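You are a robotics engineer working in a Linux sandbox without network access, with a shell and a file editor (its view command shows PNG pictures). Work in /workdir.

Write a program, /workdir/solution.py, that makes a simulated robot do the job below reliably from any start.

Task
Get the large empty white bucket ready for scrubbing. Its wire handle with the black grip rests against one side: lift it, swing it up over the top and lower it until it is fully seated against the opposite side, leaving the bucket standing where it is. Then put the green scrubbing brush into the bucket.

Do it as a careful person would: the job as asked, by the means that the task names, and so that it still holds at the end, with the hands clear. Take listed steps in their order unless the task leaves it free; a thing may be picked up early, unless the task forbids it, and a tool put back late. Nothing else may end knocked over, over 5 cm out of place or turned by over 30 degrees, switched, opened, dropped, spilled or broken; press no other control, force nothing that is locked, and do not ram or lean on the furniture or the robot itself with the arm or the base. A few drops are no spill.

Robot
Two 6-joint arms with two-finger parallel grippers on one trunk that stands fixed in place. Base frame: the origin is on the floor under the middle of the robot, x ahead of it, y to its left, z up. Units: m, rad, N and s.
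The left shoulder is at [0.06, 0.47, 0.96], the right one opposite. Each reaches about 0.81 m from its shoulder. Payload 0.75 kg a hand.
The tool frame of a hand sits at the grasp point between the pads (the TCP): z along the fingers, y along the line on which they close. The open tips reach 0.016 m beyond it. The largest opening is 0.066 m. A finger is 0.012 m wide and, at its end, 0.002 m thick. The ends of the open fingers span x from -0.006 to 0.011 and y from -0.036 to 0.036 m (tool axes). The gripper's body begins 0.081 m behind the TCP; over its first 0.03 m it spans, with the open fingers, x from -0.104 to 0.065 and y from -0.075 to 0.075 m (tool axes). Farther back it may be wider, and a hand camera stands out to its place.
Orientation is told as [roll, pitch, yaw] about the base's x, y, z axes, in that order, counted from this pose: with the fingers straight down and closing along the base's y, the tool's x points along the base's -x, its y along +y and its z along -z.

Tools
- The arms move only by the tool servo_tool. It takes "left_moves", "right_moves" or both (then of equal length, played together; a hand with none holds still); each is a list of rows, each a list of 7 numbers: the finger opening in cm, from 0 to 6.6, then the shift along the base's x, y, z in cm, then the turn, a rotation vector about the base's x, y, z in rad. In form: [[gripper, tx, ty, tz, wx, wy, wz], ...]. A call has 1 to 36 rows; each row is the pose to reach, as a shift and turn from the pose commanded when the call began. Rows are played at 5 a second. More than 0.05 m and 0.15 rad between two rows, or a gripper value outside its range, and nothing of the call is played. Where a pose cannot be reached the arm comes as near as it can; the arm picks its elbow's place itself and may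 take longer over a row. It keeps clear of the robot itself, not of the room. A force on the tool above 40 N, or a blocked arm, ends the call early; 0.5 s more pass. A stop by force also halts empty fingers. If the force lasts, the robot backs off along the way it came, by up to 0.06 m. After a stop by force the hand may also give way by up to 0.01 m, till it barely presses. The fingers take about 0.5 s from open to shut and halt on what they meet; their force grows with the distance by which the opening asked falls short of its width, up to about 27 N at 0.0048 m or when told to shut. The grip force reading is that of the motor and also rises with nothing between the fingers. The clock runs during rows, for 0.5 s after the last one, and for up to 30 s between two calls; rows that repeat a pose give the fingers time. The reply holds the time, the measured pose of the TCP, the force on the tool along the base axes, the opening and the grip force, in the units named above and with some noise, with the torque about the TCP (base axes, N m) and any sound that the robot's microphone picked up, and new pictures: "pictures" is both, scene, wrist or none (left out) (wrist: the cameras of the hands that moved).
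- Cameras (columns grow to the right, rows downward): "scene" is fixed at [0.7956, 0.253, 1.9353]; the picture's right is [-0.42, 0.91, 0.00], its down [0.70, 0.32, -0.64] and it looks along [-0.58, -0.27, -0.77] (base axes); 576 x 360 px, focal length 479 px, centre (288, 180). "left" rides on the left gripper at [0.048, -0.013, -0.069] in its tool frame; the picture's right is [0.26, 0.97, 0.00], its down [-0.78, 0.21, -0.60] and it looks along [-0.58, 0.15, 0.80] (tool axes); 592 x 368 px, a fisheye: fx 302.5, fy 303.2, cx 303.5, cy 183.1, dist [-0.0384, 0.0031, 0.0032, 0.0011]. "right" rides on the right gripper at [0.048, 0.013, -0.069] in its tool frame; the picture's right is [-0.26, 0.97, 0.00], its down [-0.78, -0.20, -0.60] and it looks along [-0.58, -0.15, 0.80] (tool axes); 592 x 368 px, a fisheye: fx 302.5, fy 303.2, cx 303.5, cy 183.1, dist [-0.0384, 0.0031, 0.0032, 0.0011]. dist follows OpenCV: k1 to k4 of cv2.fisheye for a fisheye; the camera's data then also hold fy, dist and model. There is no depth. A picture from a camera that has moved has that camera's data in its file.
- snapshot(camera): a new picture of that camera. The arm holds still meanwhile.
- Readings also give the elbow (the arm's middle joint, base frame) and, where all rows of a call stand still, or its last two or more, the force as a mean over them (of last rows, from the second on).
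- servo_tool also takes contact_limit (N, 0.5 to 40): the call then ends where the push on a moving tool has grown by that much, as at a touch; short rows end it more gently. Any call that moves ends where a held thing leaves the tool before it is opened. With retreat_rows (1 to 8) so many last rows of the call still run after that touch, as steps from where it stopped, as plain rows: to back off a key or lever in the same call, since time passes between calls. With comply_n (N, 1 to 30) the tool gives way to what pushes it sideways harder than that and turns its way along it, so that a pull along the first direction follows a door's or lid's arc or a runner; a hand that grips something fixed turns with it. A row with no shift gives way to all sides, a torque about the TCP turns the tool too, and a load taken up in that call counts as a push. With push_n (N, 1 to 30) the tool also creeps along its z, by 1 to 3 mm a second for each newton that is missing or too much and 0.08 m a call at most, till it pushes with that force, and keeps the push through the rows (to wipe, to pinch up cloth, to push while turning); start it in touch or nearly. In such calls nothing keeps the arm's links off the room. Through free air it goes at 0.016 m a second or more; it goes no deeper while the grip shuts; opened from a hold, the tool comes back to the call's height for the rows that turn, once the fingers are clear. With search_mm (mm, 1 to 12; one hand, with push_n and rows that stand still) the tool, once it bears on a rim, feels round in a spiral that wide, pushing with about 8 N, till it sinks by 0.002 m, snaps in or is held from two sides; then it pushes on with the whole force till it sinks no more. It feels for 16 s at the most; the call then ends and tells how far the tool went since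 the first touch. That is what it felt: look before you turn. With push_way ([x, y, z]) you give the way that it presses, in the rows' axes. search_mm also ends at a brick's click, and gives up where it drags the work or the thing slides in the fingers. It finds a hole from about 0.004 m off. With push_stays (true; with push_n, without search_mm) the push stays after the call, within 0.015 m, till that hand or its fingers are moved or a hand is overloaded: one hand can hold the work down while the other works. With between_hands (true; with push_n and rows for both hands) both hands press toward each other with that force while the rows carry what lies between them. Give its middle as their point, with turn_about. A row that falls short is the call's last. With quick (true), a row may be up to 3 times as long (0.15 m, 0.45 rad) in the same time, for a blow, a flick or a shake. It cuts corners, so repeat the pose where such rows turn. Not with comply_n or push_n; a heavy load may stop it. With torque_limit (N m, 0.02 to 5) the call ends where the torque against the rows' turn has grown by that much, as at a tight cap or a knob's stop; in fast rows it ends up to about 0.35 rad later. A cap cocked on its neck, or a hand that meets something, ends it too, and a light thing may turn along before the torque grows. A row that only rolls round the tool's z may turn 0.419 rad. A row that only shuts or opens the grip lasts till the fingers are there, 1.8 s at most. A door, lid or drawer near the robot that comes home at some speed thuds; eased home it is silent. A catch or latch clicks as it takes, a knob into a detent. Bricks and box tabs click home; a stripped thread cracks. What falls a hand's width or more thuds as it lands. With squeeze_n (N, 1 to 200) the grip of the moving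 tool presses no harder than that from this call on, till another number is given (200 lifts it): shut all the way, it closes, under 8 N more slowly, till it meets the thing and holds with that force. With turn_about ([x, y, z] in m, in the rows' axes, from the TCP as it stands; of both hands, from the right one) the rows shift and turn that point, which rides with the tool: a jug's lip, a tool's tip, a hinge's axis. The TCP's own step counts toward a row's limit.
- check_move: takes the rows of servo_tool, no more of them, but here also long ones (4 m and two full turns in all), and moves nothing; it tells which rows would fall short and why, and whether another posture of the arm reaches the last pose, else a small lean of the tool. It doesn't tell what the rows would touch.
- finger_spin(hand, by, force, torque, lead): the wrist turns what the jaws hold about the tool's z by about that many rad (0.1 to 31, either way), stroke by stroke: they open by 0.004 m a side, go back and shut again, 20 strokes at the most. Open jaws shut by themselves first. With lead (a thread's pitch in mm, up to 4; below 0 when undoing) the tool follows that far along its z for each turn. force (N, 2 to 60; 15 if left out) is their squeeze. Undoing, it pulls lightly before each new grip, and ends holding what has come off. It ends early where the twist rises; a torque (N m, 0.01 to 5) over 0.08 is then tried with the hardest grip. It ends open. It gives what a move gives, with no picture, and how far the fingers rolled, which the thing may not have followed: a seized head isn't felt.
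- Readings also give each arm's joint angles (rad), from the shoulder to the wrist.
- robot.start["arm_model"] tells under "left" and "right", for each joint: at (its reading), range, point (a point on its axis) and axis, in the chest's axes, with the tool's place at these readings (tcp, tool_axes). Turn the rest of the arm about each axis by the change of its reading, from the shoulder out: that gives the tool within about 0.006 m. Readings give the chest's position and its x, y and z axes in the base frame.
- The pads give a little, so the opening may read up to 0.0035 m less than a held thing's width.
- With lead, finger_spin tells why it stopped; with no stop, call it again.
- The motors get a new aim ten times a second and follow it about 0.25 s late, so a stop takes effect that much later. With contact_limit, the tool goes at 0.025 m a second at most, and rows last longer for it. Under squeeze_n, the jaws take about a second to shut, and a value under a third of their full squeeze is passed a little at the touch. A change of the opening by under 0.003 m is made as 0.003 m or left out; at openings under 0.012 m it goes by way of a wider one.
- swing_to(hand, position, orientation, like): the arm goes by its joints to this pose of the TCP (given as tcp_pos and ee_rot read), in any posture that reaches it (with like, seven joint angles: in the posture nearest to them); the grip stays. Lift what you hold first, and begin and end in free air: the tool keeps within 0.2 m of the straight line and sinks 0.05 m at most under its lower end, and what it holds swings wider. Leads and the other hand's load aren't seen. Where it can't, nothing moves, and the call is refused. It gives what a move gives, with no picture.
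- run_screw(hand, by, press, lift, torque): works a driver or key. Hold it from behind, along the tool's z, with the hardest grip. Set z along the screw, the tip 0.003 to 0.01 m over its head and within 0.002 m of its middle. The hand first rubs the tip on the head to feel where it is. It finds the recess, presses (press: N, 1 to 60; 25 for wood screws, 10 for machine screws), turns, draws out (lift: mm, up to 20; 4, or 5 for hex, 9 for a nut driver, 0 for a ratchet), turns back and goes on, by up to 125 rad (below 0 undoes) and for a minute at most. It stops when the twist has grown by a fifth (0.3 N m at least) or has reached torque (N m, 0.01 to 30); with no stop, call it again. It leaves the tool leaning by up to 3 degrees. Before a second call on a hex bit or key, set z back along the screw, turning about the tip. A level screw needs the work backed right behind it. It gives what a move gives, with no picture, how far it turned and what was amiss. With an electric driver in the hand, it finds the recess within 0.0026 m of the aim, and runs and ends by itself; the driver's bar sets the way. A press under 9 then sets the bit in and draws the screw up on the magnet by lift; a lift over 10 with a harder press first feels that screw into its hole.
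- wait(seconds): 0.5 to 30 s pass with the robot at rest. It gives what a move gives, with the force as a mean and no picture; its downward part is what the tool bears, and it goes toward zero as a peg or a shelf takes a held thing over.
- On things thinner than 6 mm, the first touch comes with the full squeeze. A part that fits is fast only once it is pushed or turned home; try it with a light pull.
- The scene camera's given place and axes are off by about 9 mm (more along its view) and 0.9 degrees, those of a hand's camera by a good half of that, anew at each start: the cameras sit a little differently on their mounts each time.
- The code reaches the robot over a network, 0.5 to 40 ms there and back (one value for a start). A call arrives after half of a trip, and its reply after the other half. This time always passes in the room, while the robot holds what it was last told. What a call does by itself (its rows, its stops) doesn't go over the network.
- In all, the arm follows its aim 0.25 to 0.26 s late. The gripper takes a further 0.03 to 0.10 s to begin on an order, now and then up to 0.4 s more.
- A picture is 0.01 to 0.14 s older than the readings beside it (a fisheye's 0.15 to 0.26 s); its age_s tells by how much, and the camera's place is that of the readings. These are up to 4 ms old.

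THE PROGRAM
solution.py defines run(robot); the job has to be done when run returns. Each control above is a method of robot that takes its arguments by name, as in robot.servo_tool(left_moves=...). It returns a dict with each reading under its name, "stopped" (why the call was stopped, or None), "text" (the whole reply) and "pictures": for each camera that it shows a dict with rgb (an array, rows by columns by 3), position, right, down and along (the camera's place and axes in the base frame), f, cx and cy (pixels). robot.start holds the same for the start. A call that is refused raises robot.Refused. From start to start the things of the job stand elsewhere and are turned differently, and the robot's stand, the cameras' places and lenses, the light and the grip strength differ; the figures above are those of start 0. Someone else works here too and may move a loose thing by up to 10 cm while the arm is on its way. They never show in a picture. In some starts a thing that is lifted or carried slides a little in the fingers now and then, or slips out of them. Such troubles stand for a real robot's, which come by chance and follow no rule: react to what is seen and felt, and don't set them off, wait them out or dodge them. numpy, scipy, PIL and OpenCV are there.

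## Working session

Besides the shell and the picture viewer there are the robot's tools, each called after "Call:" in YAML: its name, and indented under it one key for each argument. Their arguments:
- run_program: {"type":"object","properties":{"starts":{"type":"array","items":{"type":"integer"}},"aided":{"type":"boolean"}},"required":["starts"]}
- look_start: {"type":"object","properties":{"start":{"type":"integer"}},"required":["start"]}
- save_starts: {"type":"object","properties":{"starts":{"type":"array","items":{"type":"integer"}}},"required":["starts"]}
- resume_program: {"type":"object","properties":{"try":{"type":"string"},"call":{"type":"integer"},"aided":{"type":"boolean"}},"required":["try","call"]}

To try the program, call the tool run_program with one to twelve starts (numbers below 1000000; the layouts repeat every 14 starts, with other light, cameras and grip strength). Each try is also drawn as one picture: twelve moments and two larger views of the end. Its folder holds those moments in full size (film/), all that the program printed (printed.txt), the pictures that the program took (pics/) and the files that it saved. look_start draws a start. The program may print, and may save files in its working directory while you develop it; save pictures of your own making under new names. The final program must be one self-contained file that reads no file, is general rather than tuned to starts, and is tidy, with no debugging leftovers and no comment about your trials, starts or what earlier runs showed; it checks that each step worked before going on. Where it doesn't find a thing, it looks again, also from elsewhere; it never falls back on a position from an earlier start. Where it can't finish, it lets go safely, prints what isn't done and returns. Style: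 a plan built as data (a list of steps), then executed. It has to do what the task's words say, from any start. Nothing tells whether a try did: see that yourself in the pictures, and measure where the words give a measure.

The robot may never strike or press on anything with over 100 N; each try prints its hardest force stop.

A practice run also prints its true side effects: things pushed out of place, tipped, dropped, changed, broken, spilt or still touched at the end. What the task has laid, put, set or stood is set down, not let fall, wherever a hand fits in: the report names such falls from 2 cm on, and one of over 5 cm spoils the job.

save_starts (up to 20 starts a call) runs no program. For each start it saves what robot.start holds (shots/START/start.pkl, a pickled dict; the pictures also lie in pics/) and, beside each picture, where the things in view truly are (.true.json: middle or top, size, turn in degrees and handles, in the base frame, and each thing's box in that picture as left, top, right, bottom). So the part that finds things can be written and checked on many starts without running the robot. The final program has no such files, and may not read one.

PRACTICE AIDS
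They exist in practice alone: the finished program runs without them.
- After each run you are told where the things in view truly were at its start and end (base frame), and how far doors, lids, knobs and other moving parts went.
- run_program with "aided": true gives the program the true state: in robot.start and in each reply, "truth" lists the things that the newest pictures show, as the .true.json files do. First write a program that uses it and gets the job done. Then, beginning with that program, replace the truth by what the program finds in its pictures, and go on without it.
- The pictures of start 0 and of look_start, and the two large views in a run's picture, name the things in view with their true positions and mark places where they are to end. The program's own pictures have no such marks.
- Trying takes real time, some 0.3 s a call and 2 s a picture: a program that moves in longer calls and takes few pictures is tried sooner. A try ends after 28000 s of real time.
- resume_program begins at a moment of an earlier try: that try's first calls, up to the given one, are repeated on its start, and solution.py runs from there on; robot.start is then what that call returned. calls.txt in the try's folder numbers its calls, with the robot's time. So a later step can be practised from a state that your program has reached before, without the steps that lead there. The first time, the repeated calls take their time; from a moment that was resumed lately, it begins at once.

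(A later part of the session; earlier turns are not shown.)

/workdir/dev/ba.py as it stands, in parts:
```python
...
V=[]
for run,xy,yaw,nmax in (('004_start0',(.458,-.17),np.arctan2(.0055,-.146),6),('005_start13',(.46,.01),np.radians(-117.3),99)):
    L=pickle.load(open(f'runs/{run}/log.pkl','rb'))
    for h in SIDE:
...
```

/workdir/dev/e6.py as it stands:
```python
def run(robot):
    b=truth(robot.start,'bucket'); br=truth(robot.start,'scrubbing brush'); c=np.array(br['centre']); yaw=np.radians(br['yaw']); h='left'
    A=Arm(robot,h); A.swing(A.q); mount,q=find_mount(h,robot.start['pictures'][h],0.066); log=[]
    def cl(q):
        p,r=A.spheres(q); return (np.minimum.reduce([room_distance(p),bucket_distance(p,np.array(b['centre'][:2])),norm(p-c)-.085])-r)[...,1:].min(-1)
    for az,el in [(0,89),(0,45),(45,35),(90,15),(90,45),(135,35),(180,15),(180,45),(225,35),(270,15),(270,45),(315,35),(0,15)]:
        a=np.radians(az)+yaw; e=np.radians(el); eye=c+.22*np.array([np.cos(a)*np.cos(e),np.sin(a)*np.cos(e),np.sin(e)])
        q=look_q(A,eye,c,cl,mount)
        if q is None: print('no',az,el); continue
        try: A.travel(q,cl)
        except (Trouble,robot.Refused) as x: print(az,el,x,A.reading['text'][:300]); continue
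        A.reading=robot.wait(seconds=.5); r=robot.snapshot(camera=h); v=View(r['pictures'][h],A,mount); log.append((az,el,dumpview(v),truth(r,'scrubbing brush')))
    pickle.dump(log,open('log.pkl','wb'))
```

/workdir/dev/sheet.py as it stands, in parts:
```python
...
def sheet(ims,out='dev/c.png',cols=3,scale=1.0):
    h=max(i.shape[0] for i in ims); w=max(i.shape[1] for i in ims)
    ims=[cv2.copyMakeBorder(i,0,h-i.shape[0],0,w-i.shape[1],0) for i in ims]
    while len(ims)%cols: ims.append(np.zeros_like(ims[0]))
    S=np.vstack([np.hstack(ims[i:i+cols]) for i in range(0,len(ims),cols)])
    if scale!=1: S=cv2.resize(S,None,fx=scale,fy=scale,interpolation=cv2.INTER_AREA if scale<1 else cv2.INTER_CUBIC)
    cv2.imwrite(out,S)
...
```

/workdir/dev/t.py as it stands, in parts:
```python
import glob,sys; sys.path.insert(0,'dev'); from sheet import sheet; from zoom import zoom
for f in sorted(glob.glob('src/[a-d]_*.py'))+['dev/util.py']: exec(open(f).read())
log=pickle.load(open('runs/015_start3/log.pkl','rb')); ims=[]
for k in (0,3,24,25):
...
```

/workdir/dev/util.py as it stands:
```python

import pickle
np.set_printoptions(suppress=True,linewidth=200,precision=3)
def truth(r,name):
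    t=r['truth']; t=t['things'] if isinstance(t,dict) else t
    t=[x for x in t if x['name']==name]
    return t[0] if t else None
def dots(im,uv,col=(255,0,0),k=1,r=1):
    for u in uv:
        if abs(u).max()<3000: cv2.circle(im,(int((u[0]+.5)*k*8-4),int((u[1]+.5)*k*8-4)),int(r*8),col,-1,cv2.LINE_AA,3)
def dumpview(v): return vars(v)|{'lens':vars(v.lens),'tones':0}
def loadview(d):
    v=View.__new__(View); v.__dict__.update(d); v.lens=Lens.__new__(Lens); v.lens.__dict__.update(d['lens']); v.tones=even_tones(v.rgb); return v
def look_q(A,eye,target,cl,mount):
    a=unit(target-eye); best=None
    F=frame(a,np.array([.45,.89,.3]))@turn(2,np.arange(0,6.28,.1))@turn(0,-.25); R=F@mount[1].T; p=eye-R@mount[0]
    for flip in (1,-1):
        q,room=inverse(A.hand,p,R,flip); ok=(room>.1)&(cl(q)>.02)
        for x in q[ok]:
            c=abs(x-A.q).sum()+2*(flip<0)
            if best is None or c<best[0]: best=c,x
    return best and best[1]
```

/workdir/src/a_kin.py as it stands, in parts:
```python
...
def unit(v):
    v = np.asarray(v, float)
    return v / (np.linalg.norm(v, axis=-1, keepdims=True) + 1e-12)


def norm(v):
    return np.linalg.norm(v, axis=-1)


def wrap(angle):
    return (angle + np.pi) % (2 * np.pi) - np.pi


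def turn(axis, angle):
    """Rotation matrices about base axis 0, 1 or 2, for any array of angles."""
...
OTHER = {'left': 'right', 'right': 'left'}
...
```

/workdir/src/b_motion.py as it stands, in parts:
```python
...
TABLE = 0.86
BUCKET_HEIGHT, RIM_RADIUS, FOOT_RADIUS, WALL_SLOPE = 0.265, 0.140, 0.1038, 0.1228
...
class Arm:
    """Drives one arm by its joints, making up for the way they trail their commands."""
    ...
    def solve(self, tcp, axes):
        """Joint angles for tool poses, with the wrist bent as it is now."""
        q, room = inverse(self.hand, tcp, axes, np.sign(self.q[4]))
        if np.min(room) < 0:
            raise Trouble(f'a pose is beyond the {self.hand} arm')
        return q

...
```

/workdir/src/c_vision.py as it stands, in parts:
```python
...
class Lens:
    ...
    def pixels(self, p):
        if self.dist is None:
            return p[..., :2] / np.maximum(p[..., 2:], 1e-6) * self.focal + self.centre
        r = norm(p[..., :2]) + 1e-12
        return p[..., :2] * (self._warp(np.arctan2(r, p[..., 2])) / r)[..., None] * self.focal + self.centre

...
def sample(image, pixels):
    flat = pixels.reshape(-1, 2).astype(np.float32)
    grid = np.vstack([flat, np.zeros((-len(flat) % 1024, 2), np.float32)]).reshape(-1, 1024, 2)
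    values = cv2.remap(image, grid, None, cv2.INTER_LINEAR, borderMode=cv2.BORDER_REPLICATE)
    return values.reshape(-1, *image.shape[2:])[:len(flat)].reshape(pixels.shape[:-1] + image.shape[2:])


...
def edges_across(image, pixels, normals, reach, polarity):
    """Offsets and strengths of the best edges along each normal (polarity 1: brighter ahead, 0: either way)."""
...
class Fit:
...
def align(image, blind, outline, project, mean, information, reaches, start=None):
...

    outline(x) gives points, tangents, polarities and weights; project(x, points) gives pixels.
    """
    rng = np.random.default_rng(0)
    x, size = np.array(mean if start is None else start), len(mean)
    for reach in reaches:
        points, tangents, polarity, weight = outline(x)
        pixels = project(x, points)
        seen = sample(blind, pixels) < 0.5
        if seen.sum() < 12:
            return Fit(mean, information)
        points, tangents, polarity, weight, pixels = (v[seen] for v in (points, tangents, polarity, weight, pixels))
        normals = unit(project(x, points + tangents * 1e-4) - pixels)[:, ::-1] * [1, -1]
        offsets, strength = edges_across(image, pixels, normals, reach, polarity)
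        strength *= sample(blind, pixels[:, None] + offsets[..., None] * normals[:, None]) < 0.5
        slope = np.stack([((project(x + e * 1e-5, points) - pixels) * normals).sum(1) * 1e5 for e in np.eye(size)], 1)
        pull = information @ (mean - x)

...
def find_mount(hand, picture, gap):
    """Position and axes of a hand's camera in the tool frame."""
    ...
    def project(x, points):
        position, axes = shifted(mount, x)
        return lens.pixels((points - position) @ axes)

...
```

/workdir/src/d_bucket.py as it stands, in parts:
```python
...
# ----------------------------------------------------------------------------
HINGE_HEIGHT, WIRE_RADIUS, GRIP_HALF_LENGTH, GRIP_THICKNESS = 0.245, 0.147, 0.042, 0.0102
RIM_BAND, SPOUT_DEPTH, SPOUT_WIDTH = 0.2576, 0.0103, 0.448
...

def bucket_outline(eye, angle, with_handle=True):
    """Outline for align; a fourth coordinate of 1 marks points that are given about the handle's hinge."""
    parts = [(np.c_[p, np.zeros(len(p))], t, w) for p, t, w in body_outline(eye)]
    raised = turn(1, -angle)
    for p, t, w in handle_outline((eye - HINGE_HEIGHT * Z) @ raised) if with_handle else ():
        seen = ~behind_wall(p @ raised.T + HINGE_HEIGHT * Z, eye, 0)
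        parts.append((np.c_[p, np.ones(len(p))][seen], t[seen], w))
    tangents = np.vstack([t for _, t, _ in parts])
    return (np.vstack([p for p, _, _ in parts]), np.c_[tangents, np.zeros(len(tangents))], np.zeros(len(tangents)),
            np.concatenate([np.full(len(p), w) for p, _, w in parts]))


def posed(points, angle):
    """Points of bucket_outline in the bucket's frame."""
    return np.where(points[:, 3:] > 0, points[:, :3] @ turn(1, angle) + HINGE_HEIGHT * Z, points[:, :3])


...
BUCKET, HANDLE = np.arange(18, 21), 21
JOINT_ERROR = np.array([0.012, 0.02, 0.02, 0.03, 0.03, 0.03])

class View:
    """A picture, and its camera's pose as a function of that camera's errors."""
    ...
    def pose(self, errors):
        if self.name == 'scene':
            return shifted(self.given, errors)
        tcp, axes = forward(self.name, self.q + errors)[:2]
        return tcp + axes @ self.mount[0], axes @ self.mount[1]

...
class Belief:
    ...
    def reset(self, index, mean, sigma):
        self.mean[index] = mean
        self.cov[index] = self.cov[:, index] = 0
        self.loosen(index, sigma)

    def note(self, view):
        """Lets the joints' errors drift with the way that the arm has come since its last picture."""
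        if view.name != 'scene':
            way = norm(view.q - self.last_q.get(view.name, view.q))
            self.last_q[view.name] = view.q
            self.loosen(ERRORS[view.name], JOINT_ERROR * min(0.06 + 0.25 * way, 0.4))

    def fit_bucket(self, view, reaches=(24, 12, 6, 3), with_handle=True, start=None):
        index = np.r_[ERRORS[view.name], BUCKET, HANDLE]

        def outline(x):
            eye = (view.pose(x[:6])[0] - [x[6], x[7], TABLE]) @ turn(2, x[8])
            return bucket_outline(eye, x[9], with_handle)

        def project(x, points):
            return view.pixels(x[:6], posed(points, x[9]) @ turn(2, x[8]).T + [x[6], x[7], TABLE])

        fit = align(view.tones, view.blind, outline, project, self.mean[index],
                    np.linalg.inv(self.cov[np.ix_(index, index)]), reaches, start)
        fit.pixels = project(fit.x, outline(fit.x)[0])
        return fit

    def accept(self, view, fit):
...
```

View /workdir/dev/c.png

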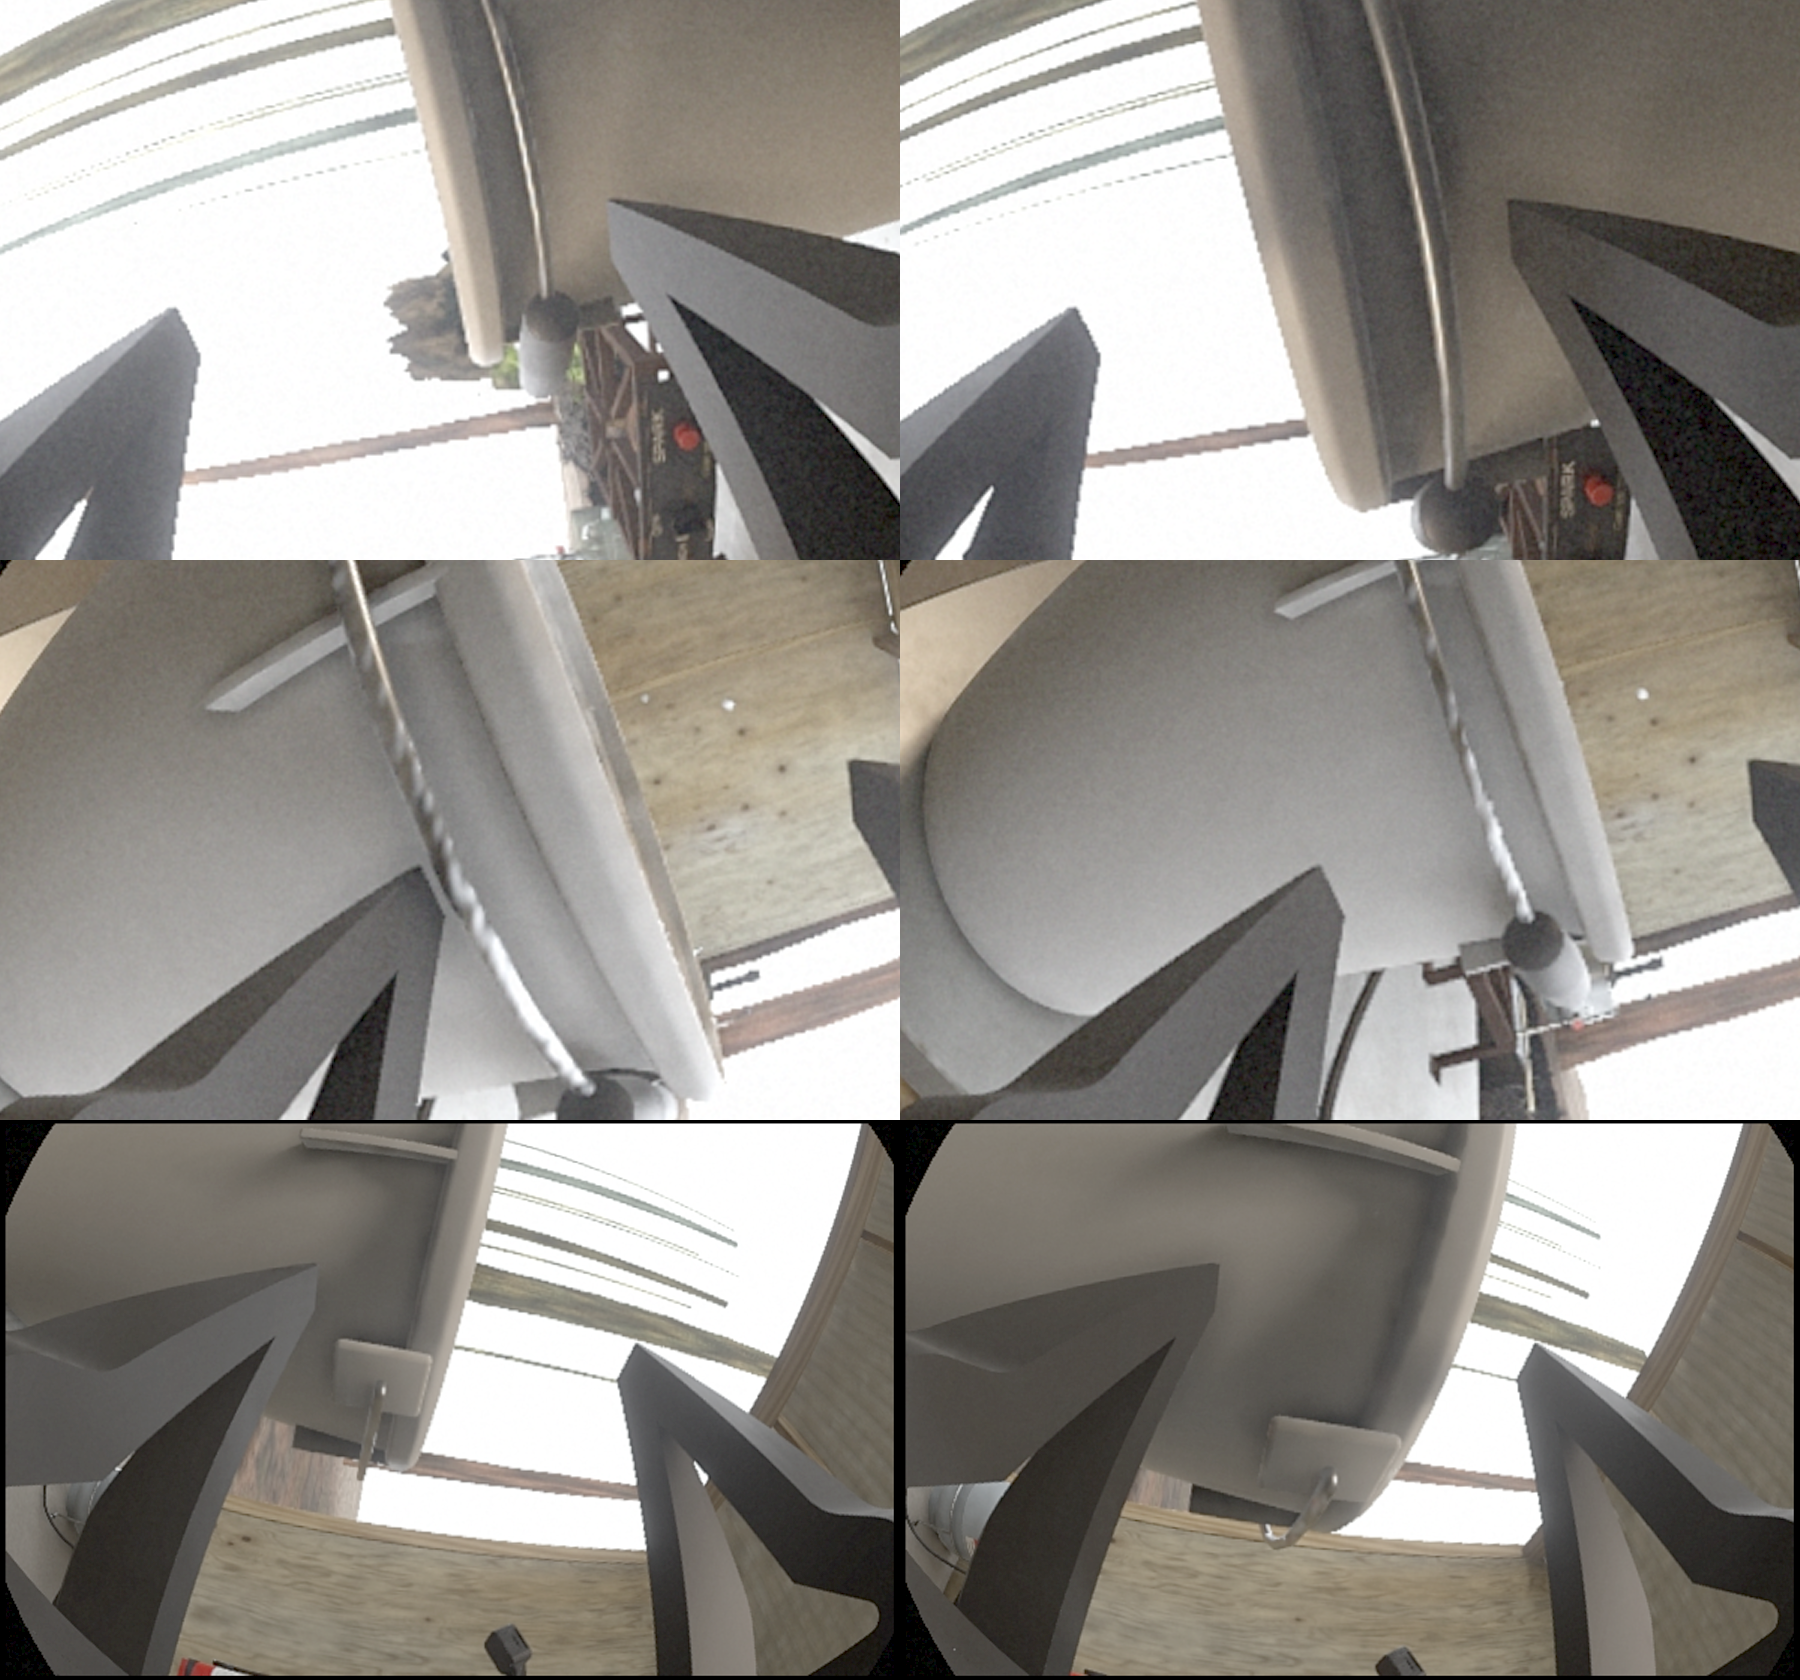

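```bash
cd /workdir; python3 - <<'EOF'
s=open('src/d_bucket.py').read()
a=s.index("HINGE_HEIGHT, WIRE_RADIUS"); b=s.index("def posed(")
new='''HINGE_HEIGHT, WIRE_RADIUS, WIRE_THICKNESS = 0.245, 0.147, 0.0018
GRIP_RADIUS, GRIP_HALF_LENGTH, GRIP_THICKNESS, GRIP_END = 0.146, 0.042, 0.0102, 0.0086
BEAD_RADIUS, BEAD_HEIGHT, BEAD_WIDE, BEAD_TALL = 0.137, 0.261, 0.0035, 0.0045
SPOUT_DEPTH, SPOUT_WIDTH, SPOUT_POWER = 0.0103, 0.448, 1.24
WALL0, WALL1, FOOT_R, FOOT_Z = 0.1038, 0.1228, 0.1038, 0.0
W2, WN0, WN1, GN, WA, ELL, HX = -0.0007, 0., 0., 0., 0.147, 0., 0.
RESTING, SEATED = -0.052, np.pi + 0.052


def handle_axes(angle):
    """Directions from the hinge to the grip, and in which the grip moves as the handle's angle grows."""
    c, s = np.cos(angle), np.sin(angle)
    return np.stack([c, 0 * c, s], -1), np.stack([-s, 0 * c, c], -1)


def in_sight(points, eye, inset):
    """Whether the line from each point to the eye misses the bucket's body, taken as a solid."""
    way = eye - points
    steps = np.minimum(np.geomspace(0.004, 0.32, 28), norm(way)[:, None])
    p = points[:, None] + unit(way)[:, None] * steps[..., None]
    z = p[..., 2]
    radius = np.where(z > BEAD_HEIGHT - BEAD_TALL, RIM_RADIUS, FOOT_RADIUS + WALL_SLOPE * z)
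    return ~((norm(p[..., :2]) < radius - inset) & (z > 0) & (z < BUCKET_HEIGHT - inset)).any(1)


def body_outline(eye):
    """Parts of the body's outline as seen from an eye point: points, tangents and weights of each."""
    def spout(a):
        return SPOUT_DEPTH * np.clip(1 - abs(wrap(a - np.pi)) / SPOUT_WIDTH, 0, 1) ** SPOUT_POWER + ELL*np.cos(2*a)

    azimuth = np.linspace(-np.pi, np.pi, 120, endpoint=False) + 0.01
    out = turn(2, azimuth)[..., 0]
    around = np.cross(Z, out)
    bead = out * (BEAD_RADIUS + spout(azimuth))[:, None] + BEAD_HEIGHT * Z
    along = around + out * ((spout(azimuth + 0.01) - spout(azimuth - 0.01)) / 0.02 / BEAD_RADIUS)[:, None]
    size = np.array([BEAD_WIDE, BEAD_WIDE, BEAD_TALL])
    skin = size * unit(size * np.cross(along, eye - bead))
    near = out @ eye > RIM_RADIUS
    foot = out[::3] * FOOT_R + FOOT_Z * Z
    parts = [(bead - skin, along, in_sight(bead - skin, eye, 0.003) * np.where(near, 1.0, 0.0)),
             (bead + skin, along, in_sight(bead + skin, eye, 0.003) * np.where(near, 0.6, 1.0)),
             (foot, around[::3], 0.7 * in_sight(foot, eye, 0.001))]
    spread = np.arccos(np.clip((WALL0 + WALL1 * eye[2]) / norm(eye[:2]), -1, 1))
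    for side in (-1, 1):
        out = turn(2, np.arctan2(eye[1], eye[0]) + side * spread)[:, 0]
        way = out * WALL1 + Z
        parts.append((out * WALL0 + np.linspace(0.015, 0.22, 16)[:, None] * way, way, 1.0 * (spread > 0.2)))
    return parts


def handle_outline(eye):
    """Parts of the outline of the handle at angle 0, about its hinge."""
    middle = X * GRIP_RADIUS + GN * Z
    across = unit(np.cross(eye - middle, Y))
    toward = np.cross(Y, across)
    along, arc = np.linspace(-0.9, 0.9, 12)[:, None], np.linspace(-1, 1, 6)[:, None]
    broadside = norm(unit(eye - middle)[::2])
    parts = []
    for side in (-1, 1):
        thickness = GRIP_THICKNESS + (GRIP_END - GRIP_THICKNESS) * along ** 2
        parts.append((middle + along * GRIP_HALF_LENGTH * Y + side * thickness * across, Y, 1.5 * broadside))
        end = middle + side * GRIP_HALF_LENGTH * Y
        bulge = -toward * np.sign((eye - end) @ Y * side) * np.sign((eye - end) @ toward)
        parts.append((end + GRIP_END * (np.sin(arc) * across + np.cos(arc) * bulge),
                      np.cos(arc) * across - np.sin(arc) * bulge, 1.5))
        azimuth = side * np.linspace(0.36, 1.4, 20)
        wire = turn(2, azimuth)[..., 0] * (WIRE_RADIUS + (WA-WIRE_RADIUS)*np.sin(azimuth)**2+ W2 * np.sin(2 * azimuth) ** 2)[:, None] + (WN0+WN1*np.cos(azimuth))[:,None]*Z
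        way = np.cross(Z, unit(wire))
        parts += [(wire + k * WIRE_THICKNESS * unit(np.cross(way, eye - wire)), way, 0.5) for k in (-1, 1)]
    return parts


def bucket_outline(eye, angle, handle_weight=1.0):
    """Outline for align; a fourth coordinate of 1 marks points that are given about the handle's hinge."""
    raised = turn(1, -angle)
    parts = [(p, t, w, 0) for p, t, w in body_outline(eye)]
    parts += [(p, t, w * handle_weight * in_sight(p @ raised.T + HINGE_HEIGHT * Z, eye, 0), 1)
              for p, t, w in handle_outline((eye - HINGE_HEIGHT * Z) @ raised)]
    points = np.vstack([np.c_[p, np.full(len(p), mark)] for p, _, _, mark in parts])
    tangents = np.vstack([np.c_[t + 0 * p, np.zeros(len(p))] for p, t, _, _ in parts])
    return points, tangents, np.zeros(len(points)), np.concatenate([w + 0 * p[:, 0] for p, _, w, _ in parts])


'''
s=s[:a]+new+s[b:]
s=s.replace("turn(1, angle) + HINGE_HEIGHT * Z, points","turn(1, angle) + HINGE_HEIGHT * Z + HX*X, points").replace("with_handle=True","handle_weight=1.0").replace("x[9], with_handle","x[9], handle_weight").replace("fit.pixels = project(fit.x, outline(fit.x)[0])","o = outline(fit.x)\n        fit.pixels = project(fit.x, o[0][o[3] > 0])")
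s=s.replace("0.012, 0.02, 0.02, 0.03, 0.03, 0.03","0.016, 0.02, 0.02, 0.04, 0.035, 0.035")
open('src/d_bucket.py','w').write(s)
s=open('src/c_vision.py').read()
s=s.replace("seen = sample(blind, pixels) < 0.5\n","seen = (sample(blind, pixels) < 0.5) & (weight > 0)\n")
open('src/c_vision.py','w').write(s)
EOF
cat > dev/ba2.py <<'EOF'
import glob,sys; sys.path.insert(0,'dev'); from sheet import sheet; from zoom import zoom
for f in sorted(glob.glob('src/[a-d]_*.py'))+['dev/util.py']: exec(open(f).read())
import json,os
def loadpic(f):
    d=json.load(open(f[:-4]+'.json')); d['rgb']=cv2.imread(f)[...,::-1].copy(); return d
class FA:
    def __init__(s,h,r): s.hand=h; s.reading=r
    q=Arm.q; opening=Arm.opening
D=[]
for t,d,b,hd,bk,r in pickle.load(open('runs/015_start3/log.pkl','rb')):
    v=loadview(d); D.append((v,np.r_[b['mean'][6:12],b['mean'][18:22]]))
for run,xy,yaw,n in(('004_start0',(.458,-.17),-182,6),('005_start13',(.46,.01),-117,99)):
    M={h:find_mount(h,loadpic(f'runs/{run}/pics/000_{h}.png'),.066)[0] for h in OTHER}; B=Belief(); B.reset(BUCKET,[*xy,np.radians(yaw)],[.001,.001,.01]); k=0
    for e in pickle.load(open(f'runs/{run}/log.pkl','rb')):
        if e[0]!='shot' or e[1]=='scene' or k>=n: continue
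        k+=1; v=View(e[3]['pictures'][e[1]],FA(e[1],e[3]),M[e[1]]); B.note(v); f=B.fit_bucket(v,(40,24,12,6,3)); print(run,e[1],'%.2f'%f.quality,f.x)
        if f.quality>.5: B.accept(v,f); D.append((v,f.x))
N='HINGE_HEIGHT WIRE_RADIUS WIRE_THICKNESS GRIP_RADIUS GRIP_HALF_LENGTH GRIP_THICKNESS GRIP_END BEAD_RADIUS BEAD_HEIGHT BEAD_WIDE BEAD_TALL SPOUT_DEPTH SPOUT_WIDTH SPOUT_POWER WALL0 WALL1 FOOT_R FOOT_Z W2 WN0 WN1 GN WA ELL HX'.split()
g=globals(); n=len(N); x=np.r_[[g[k] for k in N],np.concatenate([d[1] for d in D])]; m=x.copy()
sg=dict(HINGE_HEIGHT=.0001,GRIP_RADIUS=.0002,SPOUT_WIDTH=.1,SPOUT_POWER=.4,WALL1=.02)
sig=np.r_[[sg.get(k,.002) for k in N],np.tile(np.r_[JOINT_ERROR*.25,.001,.001,.01,.008],len(D))]
def ev(x,k):
    g.update(zip(N,x[:n])); y=x[n+10*k:n+10*k+10]; v=D[k][0]; eye=(v.pose(y[:6])[0]-[y[6],y[7],TABLE])@turn(2,y[8]); P,T,_,w=bucket_outline(eye,y[9])
    pr=lambda P:v.pixels(y[:6],posed(P,y[9])@turn(2,y[8]).T+[y[6],y[7],TABLE]); return pr(P),pr(P+T*1e-4),w
for it,reach in enumerate([6,5,4,4,3,3,3]):
    J=[];r=[];W=[]
    for k,(v,_) in enumerate(D):
        uv,u2,w=ev(x,k); ok=(w>0)&(sample(v.blind,uv)<.5); uv=uv[ok]; nr=unit(u2[ok]-uv)[:,::-1]*[1,-1]
        s,q=edges_across(v.tones,uv,nr,reach,np.zeros(len(uv))); L=q*np.exp(-.5*(s/(reach/2.2))**2); i=L.argmax(1); s=s[np.arange(len(s)),i]
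        Jk=np.zeros((len(uv),len(x)))
        for i in np.r_[0:n,n+10*k:n+10*k+10]:
            d=x.copy(); d[i]+=1e-6; Jk[:,i]=np.clip(((ev(d,k)[0][ok]-uv)*nr).sum(1)*1e6,-2e4,2e4)
        J.append(Jk); r.append(s); W.append(L.max(1)*w[ok]/3)
    J,r,W=map(np.concatenate,(J,r,W)); x+=np.linalg.solve((J.T*W)@J+np.diag(sig**-2),J.T@(W*r)+(m-x)/sig**2); print(it,np.sqrt((W*r*r).sum()/W.sum()),W.sum())
print({k:round(float(v),4) for k,v in zip(N,x)})
ims=[]
for k in (0,3,14,21,24,26,29,33,len(D)-1):
    uv,_,w=ev(x,k); im=D[k][0].rgb[...,::-1].copy(); im=(255*(im/255)**.7).astype(np.uint8); dots(im,uv[w>0],(0,0,255),1,.6); ims.append(im)
sheet(ims,cols=3,scale=1.1)
EOF
time python3 dev/ba2.py
```

```text
004_start0 right 0.69 [ 0.005  0.001 -0.029 -0.012 -0.005  0.027  0.458 -0.17  -3.181 -0.053]
004_start0 right 0.69 [ 0.003  0.007 -0.03  -0.007 -0.002  0.031  0.458 -0.17  -3.179 -0.045]
004_start0 right 0.91 [ 0.003  0.009 -0.029 -0.009  0.001  0.027  0.458 -0.17  -3.179 -0.045]
004_start0 right 0.58 [ 0.004 -0.002 -0.019  0.001 -0.006  0.016  0.458 -0.17  -3.182 -0.042]
004_start0 right 0.63 [ 0.012 -0.001 -0.012 -0.004 -0.007  0.01   0.458 -0.17  -3.185 -0.043]
004_start0 right 0.56 [ 0.019  0.004 -0.014 -0.003 -0.005  0.015  0.458 -0.17  -3.186 -0.048]
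005_start13 right 0.00 [ 0.     0.     0.     0.     0.     0.     0.46   0.01  -2.042 -0.052]
005_start13 right 0.51 [ 0.003 -0.004 -0.001 -0.008  0.001 -0.015  0.46   0.01  -2.042 -0.052]
005_start13 right 0.26 [ 0.004 -0.006 -0.002 -0.01  -0.001 -0.02   0.46   0.01  -2.042 -0.052]
005_start13 right 0.00 [ 0.003 -0.004 -0.001 -0.008  0.001 -0.015  0.46   0.01  -2.042 -0.052]
005_start13 right 0.54 [ 0.005  0.01  -0.03  -0.034  0.03  -0.022  0.46   0.01  -2.046 -0.049]
005_start13 right 0.58 [ 0.001  0.012 -0.028 -0.003  0.027 -0.007  0.46   0.01  -2.042 -0.047]
005_start13 right 0.50 [ 0.004 -0.01  -0.016 -0.023  0.032  0.006  0.46   0.01  -2.05  -0.038]
005_start13 right 0.51 [-0.007 -0.007 -0.015 -0.032  0.037 -0.017  0.46   0.01  -2.049 -0.039]
005_start13 right 0.56 [ 0.008  0.001 -0.019 -0.055  0.032  0.027  0.46   0.01  -2.05  -0.047]
005_start13 right 0.49 [ 0.009 -0.004 -0.024 -0.041  0.009  0.016  0.46   0.01  -2.054 -0.047]
005_start13 right 0.53 [ 0.008  0.001 -0.019 -0.042  0.005  0.001  0.46   0.01  -2.054 -0.048]
005_start13 right 0.49 [ 0.006  0.006 -0.008 -0.023  0.02  -0.023  0.459  0.01  -2.053 -0.048]
005_start13 right 0.53 [ 0.003  0.005 -0.011 -0.009  0.006 -0.045  0.459  0.009 -2.052 -0.048]
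005_start13 left 0.69 [ 0.004 -0.001 -0.005  0.024 -0.017 -0.018  0.459  0.009 -2.052 -0.048]
005_start13 left 0.50 [ 0.005  0.    -0.004  0.022 -0.015 -0.022  0.459  0.009 -2.052 -0.048]
005_start13 left 0.51 [ 0.002 -0.002 -0.006  0.028 -0.021 -0.014  0.459  0.009 -2.052 -0.048]
005_start13 left 0.00 [ 0.002 -0.002 -0.006  0.028 -0.021 -0.014  0.459  0.009 -2.052 -0.048]
005_start13 left 0.60 [-0.01   0.002 -0.029  0.049  0.014 -0.022  0.459  0.01  -2.052 -0.048]
005_start13 left 0.58 [ 0.001  0.004 -0.017  0.011  0.    -0.021  0.459  0.01  -2.052 -0.048]
005_start13 left 0.60 [ 0.004 -0.015 -0.019  0.009  0.019 -0.046  0.459  0.009 -2.052 -0.048]
005_start13 left 0.56 [ 0.006 -0.014 -0.007  0.016  0.002 -0.02   0.459  0.009 -2.052 -0.048]
005_start13 left 0.52 [ 0.015 -0.012 -0.019  0.034  0.036 -0.058  0.459  0.009 -2.052 -0.048]
005_start13 left 0.53 [-0.019 -0.017  0.002  0.04  -0.023 -0.061  0.459  0.009 -2.051 -0.048]
005_start13 left 0.55 [-0.011 -0.013  0.005  0.028 -0.023 -0.075  0.459  0.009 -2.051 -0.048]
005_start13 left 0.56 [-0.015 -0.005 -0.008  0.017 -0.017 -0.026  0.46   0.009 -2.053 -0.048]
005_start13 left 0.55 [-0.014 -0.004 -0.014  0.03  -0.009 -0.025  0.46   0.009 -2.053 -0.048]
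0 0.9341515965586829 1675.972933385582
1 0.7926869779352081 1670.0269564175976
2 0.7040912195754218 1628.5691667775682
3 0.6915867673492804 1634.404923895517
4 0.6088094266088695 1557.422201658711
5 0.6032366805942126 1558.5940479661099
6 0.5998487367582954 1559.431603706049
{'HINGE_HEIGHT': 0.245, 'WIRE_RADIUS': 0.1466, 'WIRE_THICKNESS': 0.0018, 'GRIP_RADIUS': 0.146, 'GRIP_HALF_LENGTH': 0.0421, 'GRIP_THICKNESS': 0.0102, 'GRIP_END': 0.0086, 'BEAD_RADIUS': 0.1375, 'BEAD_HEIGHT': 0.2613, 'BEAD_WIDE': 0.0028, 'BEAD_TALL': 0.004, 'SPOUT_DEPTH': 0.01, 'SPOUT_WIDTH': 0.4435, 'SPOUT_POWER': 1.2375, 'WALL0': 0.1043, 'WALL1': 0.1183, 'FOOT_R': 0.1047, 'FOOT_Z': 0.0019, 'W2': -0.0004, 'WN0': 0.0004, 'WN1': -0.0006, 'GN': -0.0001, 'WA': 0.1471, 'ELL': 0.0001, 'HX': 0.0001}
real	0m42.696s
user	0m44.726s
sys	0m0.848s
```

View /workdir/dev/c.png

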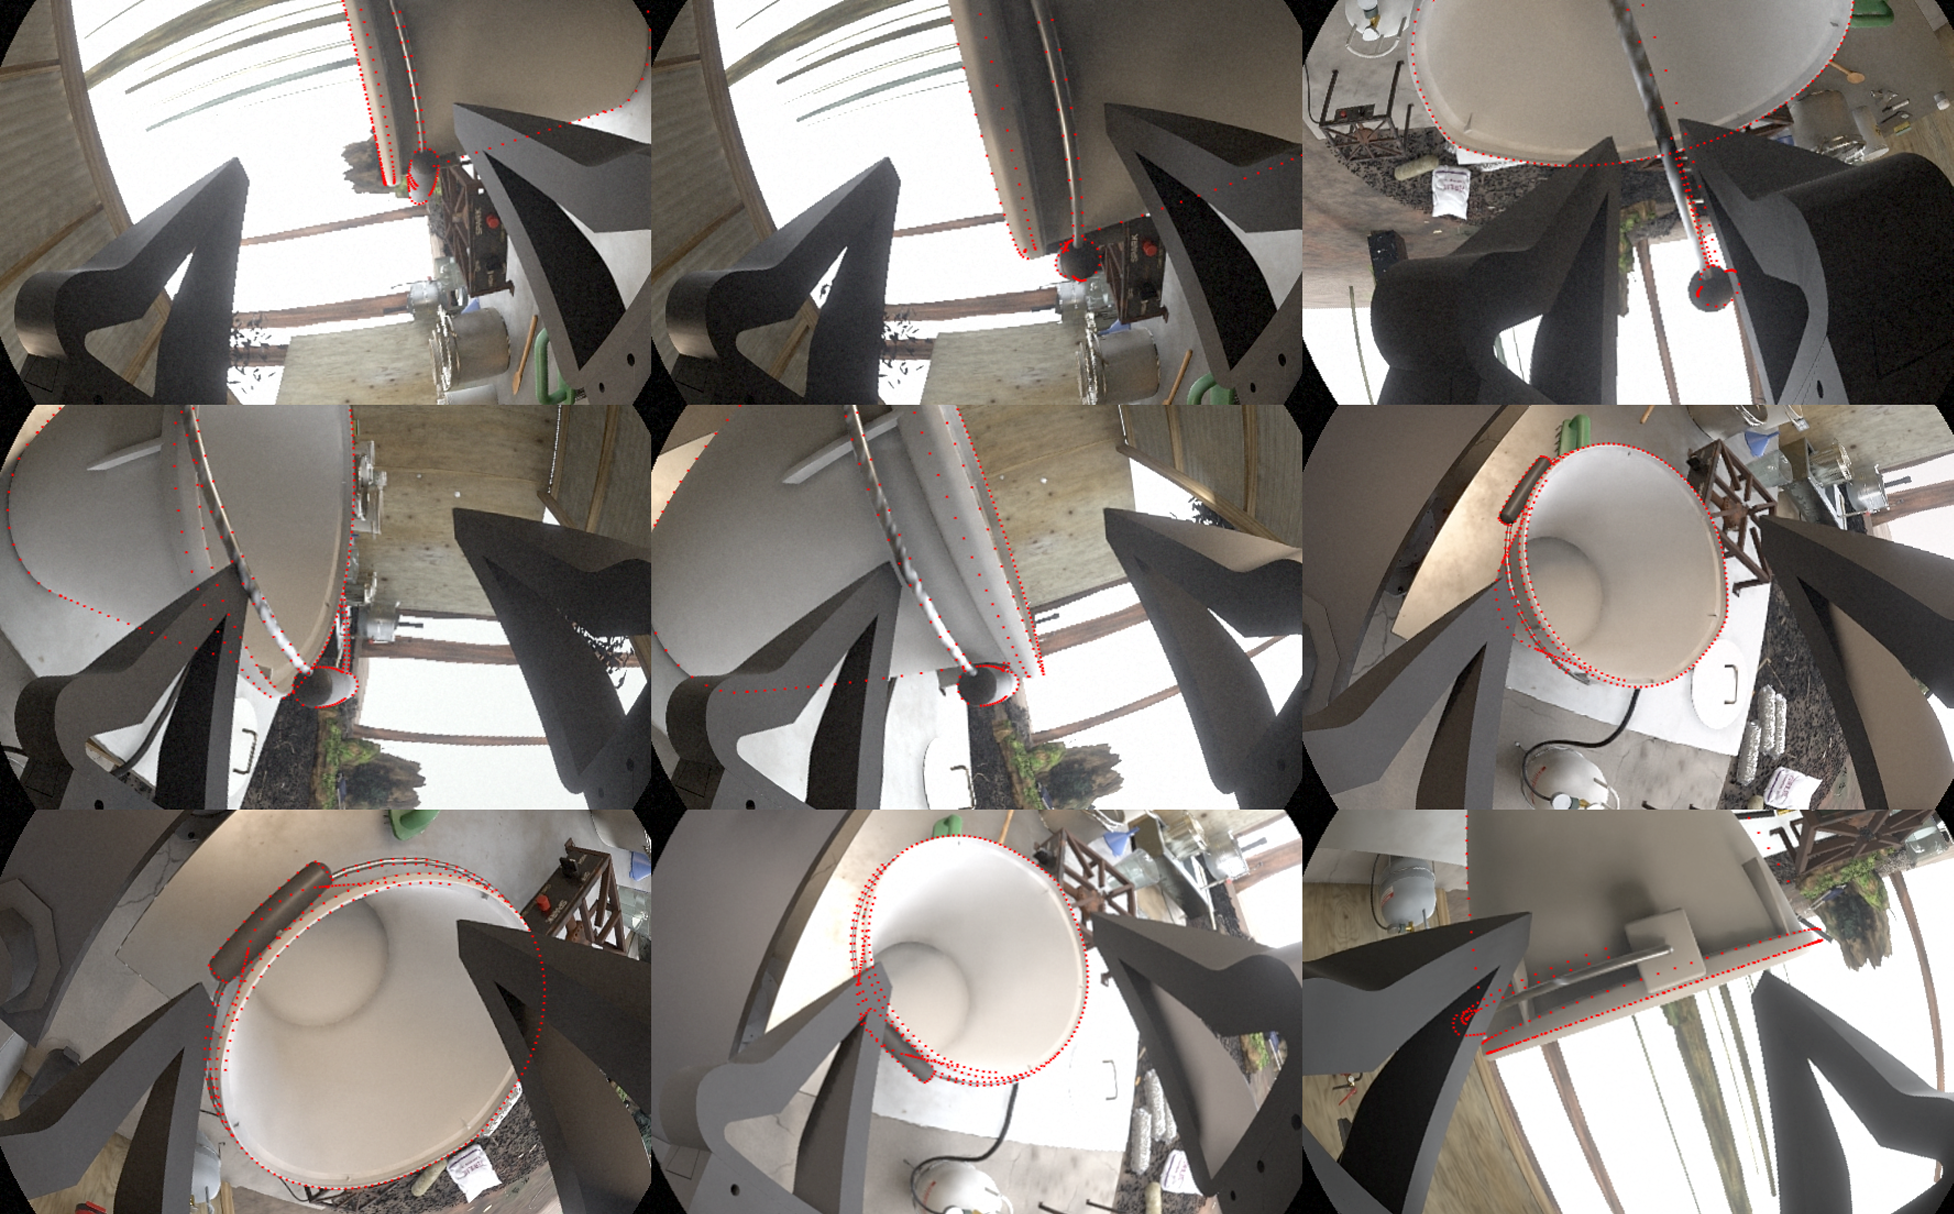

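```bash
cd /workdir; python3 - <<'EOF'
s=open('src/d_bucket.py').read()
s=s.replace("W2, WN0,","CREASE_R, CREASE_Z = 0.136, 0.2535\nW2, WN0,")
s=s.replace("""             (bead + skin, along, in_sight(bead + skin, eye, 0.003) * np.where(near, 0.6, 1.0)),
""","""             (bead + skin, along, in_sight(bead + skin, eye, 0.003) * np.where(near, 0.6 * steep, 1.0)),
             (crease, along, 0.6 * (near & ~steep)),
""")
s=s.replace("    foot = out[::3]","    steep = unit(eye - bead)[:, 2] > 0.5 * (unit(eye - bead) * out).sum(1)\n    crease = out * (CREASE_R + spout(azimuth))[:, None] + CREASE_Z * Z\n    foot = out[::3]")
s=s.replace("0.137, 0.261, 0.0035, 0.0045","0.1375, 0.2613, 0.0028, 0.004").replace("0.1038, 0.1228, 0.1038, 0.0","0.1043, 0.1183, 0.1047, 0.0019")
open('src/d_bucket.py','w').write(s)
s=open('dev/ba2.py').read()
s=s.replace("ELL HX'","ELL HX CREASE_R CREASE_Z'").replace("D.append((v,np.r_[b['mean'][6:12],b['mean'][18:22]]))","B=Belief(); B.mean=b['mean'].copy(); B.cov=np.diag(np.r_[JOINT_ERROR*.25,JOINT_ERROR*.25,[1]*6,.001,.001,.01,.03]**2); f=B.fit_bucket(v); print(t,'%.2f'%f.quality,f.x-np.r_[b['mean'][6:12],b['mean'][18:22]]); D.append((v,f.x))").replace("f.quality>.5","f.quality>.575")
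open('dev/ba2.py','w').write(s)
EOF
python3 dev/ba2.py | grep -v start
```

```text
far 0.66 [ 0.001 -0.001  0.001 -0.002 -0.004 -0.003 -0.     0.    -0.014  0.   ]
near 0.67 [ 0.002 -0.     0.     0.002  0.003  0.001  0.     0.    -0.001 -0.003]
nearer 0.61 [ 0.002 -0.002 -0.002  0.008 -0.001 -0.003  0.    -0.     0.005 -0.004]
at 0.62 [ 0.001  0.001  0.001 -0.001  0.002 -0.002  0.    -0.     0.004 -0.004]
psi0.05 0.58 [-0.001  0.    -0.    -0.002 -0.004 -0.002 -0.    -0.    -0.001  0.   ]
psi0.15 0.54 [ 0.002 -0.002 -0.     0.003  0.006 -0.005  0.     0.    -0.001  0.004]
psi0.25 0.58 [ 0.001 -0.003 -0.001  0.003  0.003 -0.005  0.    -0.     0.001  0.004]
psi0.35 0.65 [-0.001 -0.    -0.     0.001 -0.002 -0.001 -0.    -0.    -0.001  0.002]
psi0.50 0.70 [ 0.001  0.002  0.001 -0.002 -0.     0.002  0.     0.    -0.003 -0.005]
psi.7 0.70 [ 0.     0.     0.001 -0.     0.002  0.001  0.     0.    -0.001 -0.001]
lowered 0.72 [ 0.001  0.     0.001 -0.002  0.005  0.006  0.     0.     0.006  0.001]
closed 0.68 [-0.001 -0.001 -0.001  0.002  0.002  0.001 -0.    -0.     0.007  0.014]
psi1.00 0.61 [ 0.003  0.001  0.002 -0.003  0.     0.007  0.001  0.     0.001 -0.003]
psi1.30 0.68 [-0.     0.002  0.001 -0.001 -0.002  0.001  0.     0.     0.    -0.001]
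psi1.60 0.61 [-0.     0.003  0.    -0.001 -0.002  0.    -0.    -0.     0.002  0.025]
psi1.90 0.68 [ 0.002  0.    -0.003 -0.005  0.004 -0.002 -0.    -0.001  0.004 -0.005]
psi2.20 0.66 [ 0.002  0.001 -0.004 -0.005  0.004  0.004 -0.    -0.001 -0.002 -0.006]
psi2.50 0.65 [ 0.001 -0.001 -0.002 -0.004  0.003  0.004 -0.    -0.    -0.004 -0.005]
opened 0.62 [ 0.001  0.001 -0.002 -0.002  0.001  0.005 -0.    -0.    -0.005 -0.002]
2.7 0.61 [ 0.002 -0.    -0.003 -0.004  0.002  0.003 -0.    -0.    -0.012 -0.001]
2.75 0.62 [ 0.002 -0.001 -0.002 -0.004  0.002  0.001 -0.    -0.    -0.004 -0.005]
psi2.85 0.58 [ 0.    -0.001 -0.001 -0.003  0.001  0.004 -0.    -0.    -0.003 -0.001]
psi3.00 0.58 [-0.001 -0.002 -0.    -0.002  0.001  0.003  0.     0.     0.001  0.   ]
psi3.10 0.62 [-0.    -0.001 -0.    -0.002 -0.     0.004  0.     0.     0.001  0.001]
psi3.25 0.57 [-0.    -0.001  0.    -0.    -0.001  0.001  0.     0.     0.005  0.001]
out 0.48 [-0.003 -0.003 -0.002 -0.002  0.007 -0.006  0.     0.001 -0.004 -0.017]
0 0.8131695340995333 1424.390252874981
1 0.7380893990731963 1406.670377229141
2 0.6721003795369991 1369.9017731004228
3 0.6668088236129612 1371.054787254186
4 0.5906332470027776 1309.932176431782
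5 0.5825173366482616 1312.1899059568723
6 0.580033606724792 1313.3445849783484
{'HINGE_HEIGHT': 0.245, 'WIRE_RADIUS': 0.1465, 'WIRE_THICKNESS': 0.0018, 'GRIP_RADIUS': 0.146, 'GRIP_HALF_LENGTH': 0.0421, 'GRIP_THICKNESS': 0.0103, 'GRIP_END': 0.0086, 'BEAD_RADIUS': 0.1375, 'BEAD_HEIGHT': 0.2618, 'BEAD_WIDE': 0.0027, 'BEAD_TALL': 0.0035, 'SPOUT_DEPTH': 0.0102, 'SPOUT_WIDTH': 0.4425, 'SPOUT_POWER': 1.219, 'WALL0': 0.1042, 'WALL1': 0.1174, 'FOOT_R': 0.1047, 'FOOT_Z': 0.0021, 'W2': -0.0002, 'WN0': 0.0004, 'WN1': -0.0005, 'GN': -0.0001, 'WA': 0.1467, 'ELL': -0.0001, 'HX': -0.0, 'CREASE_R': 0.1389, 'CREASE_Z': 0.2534}
```

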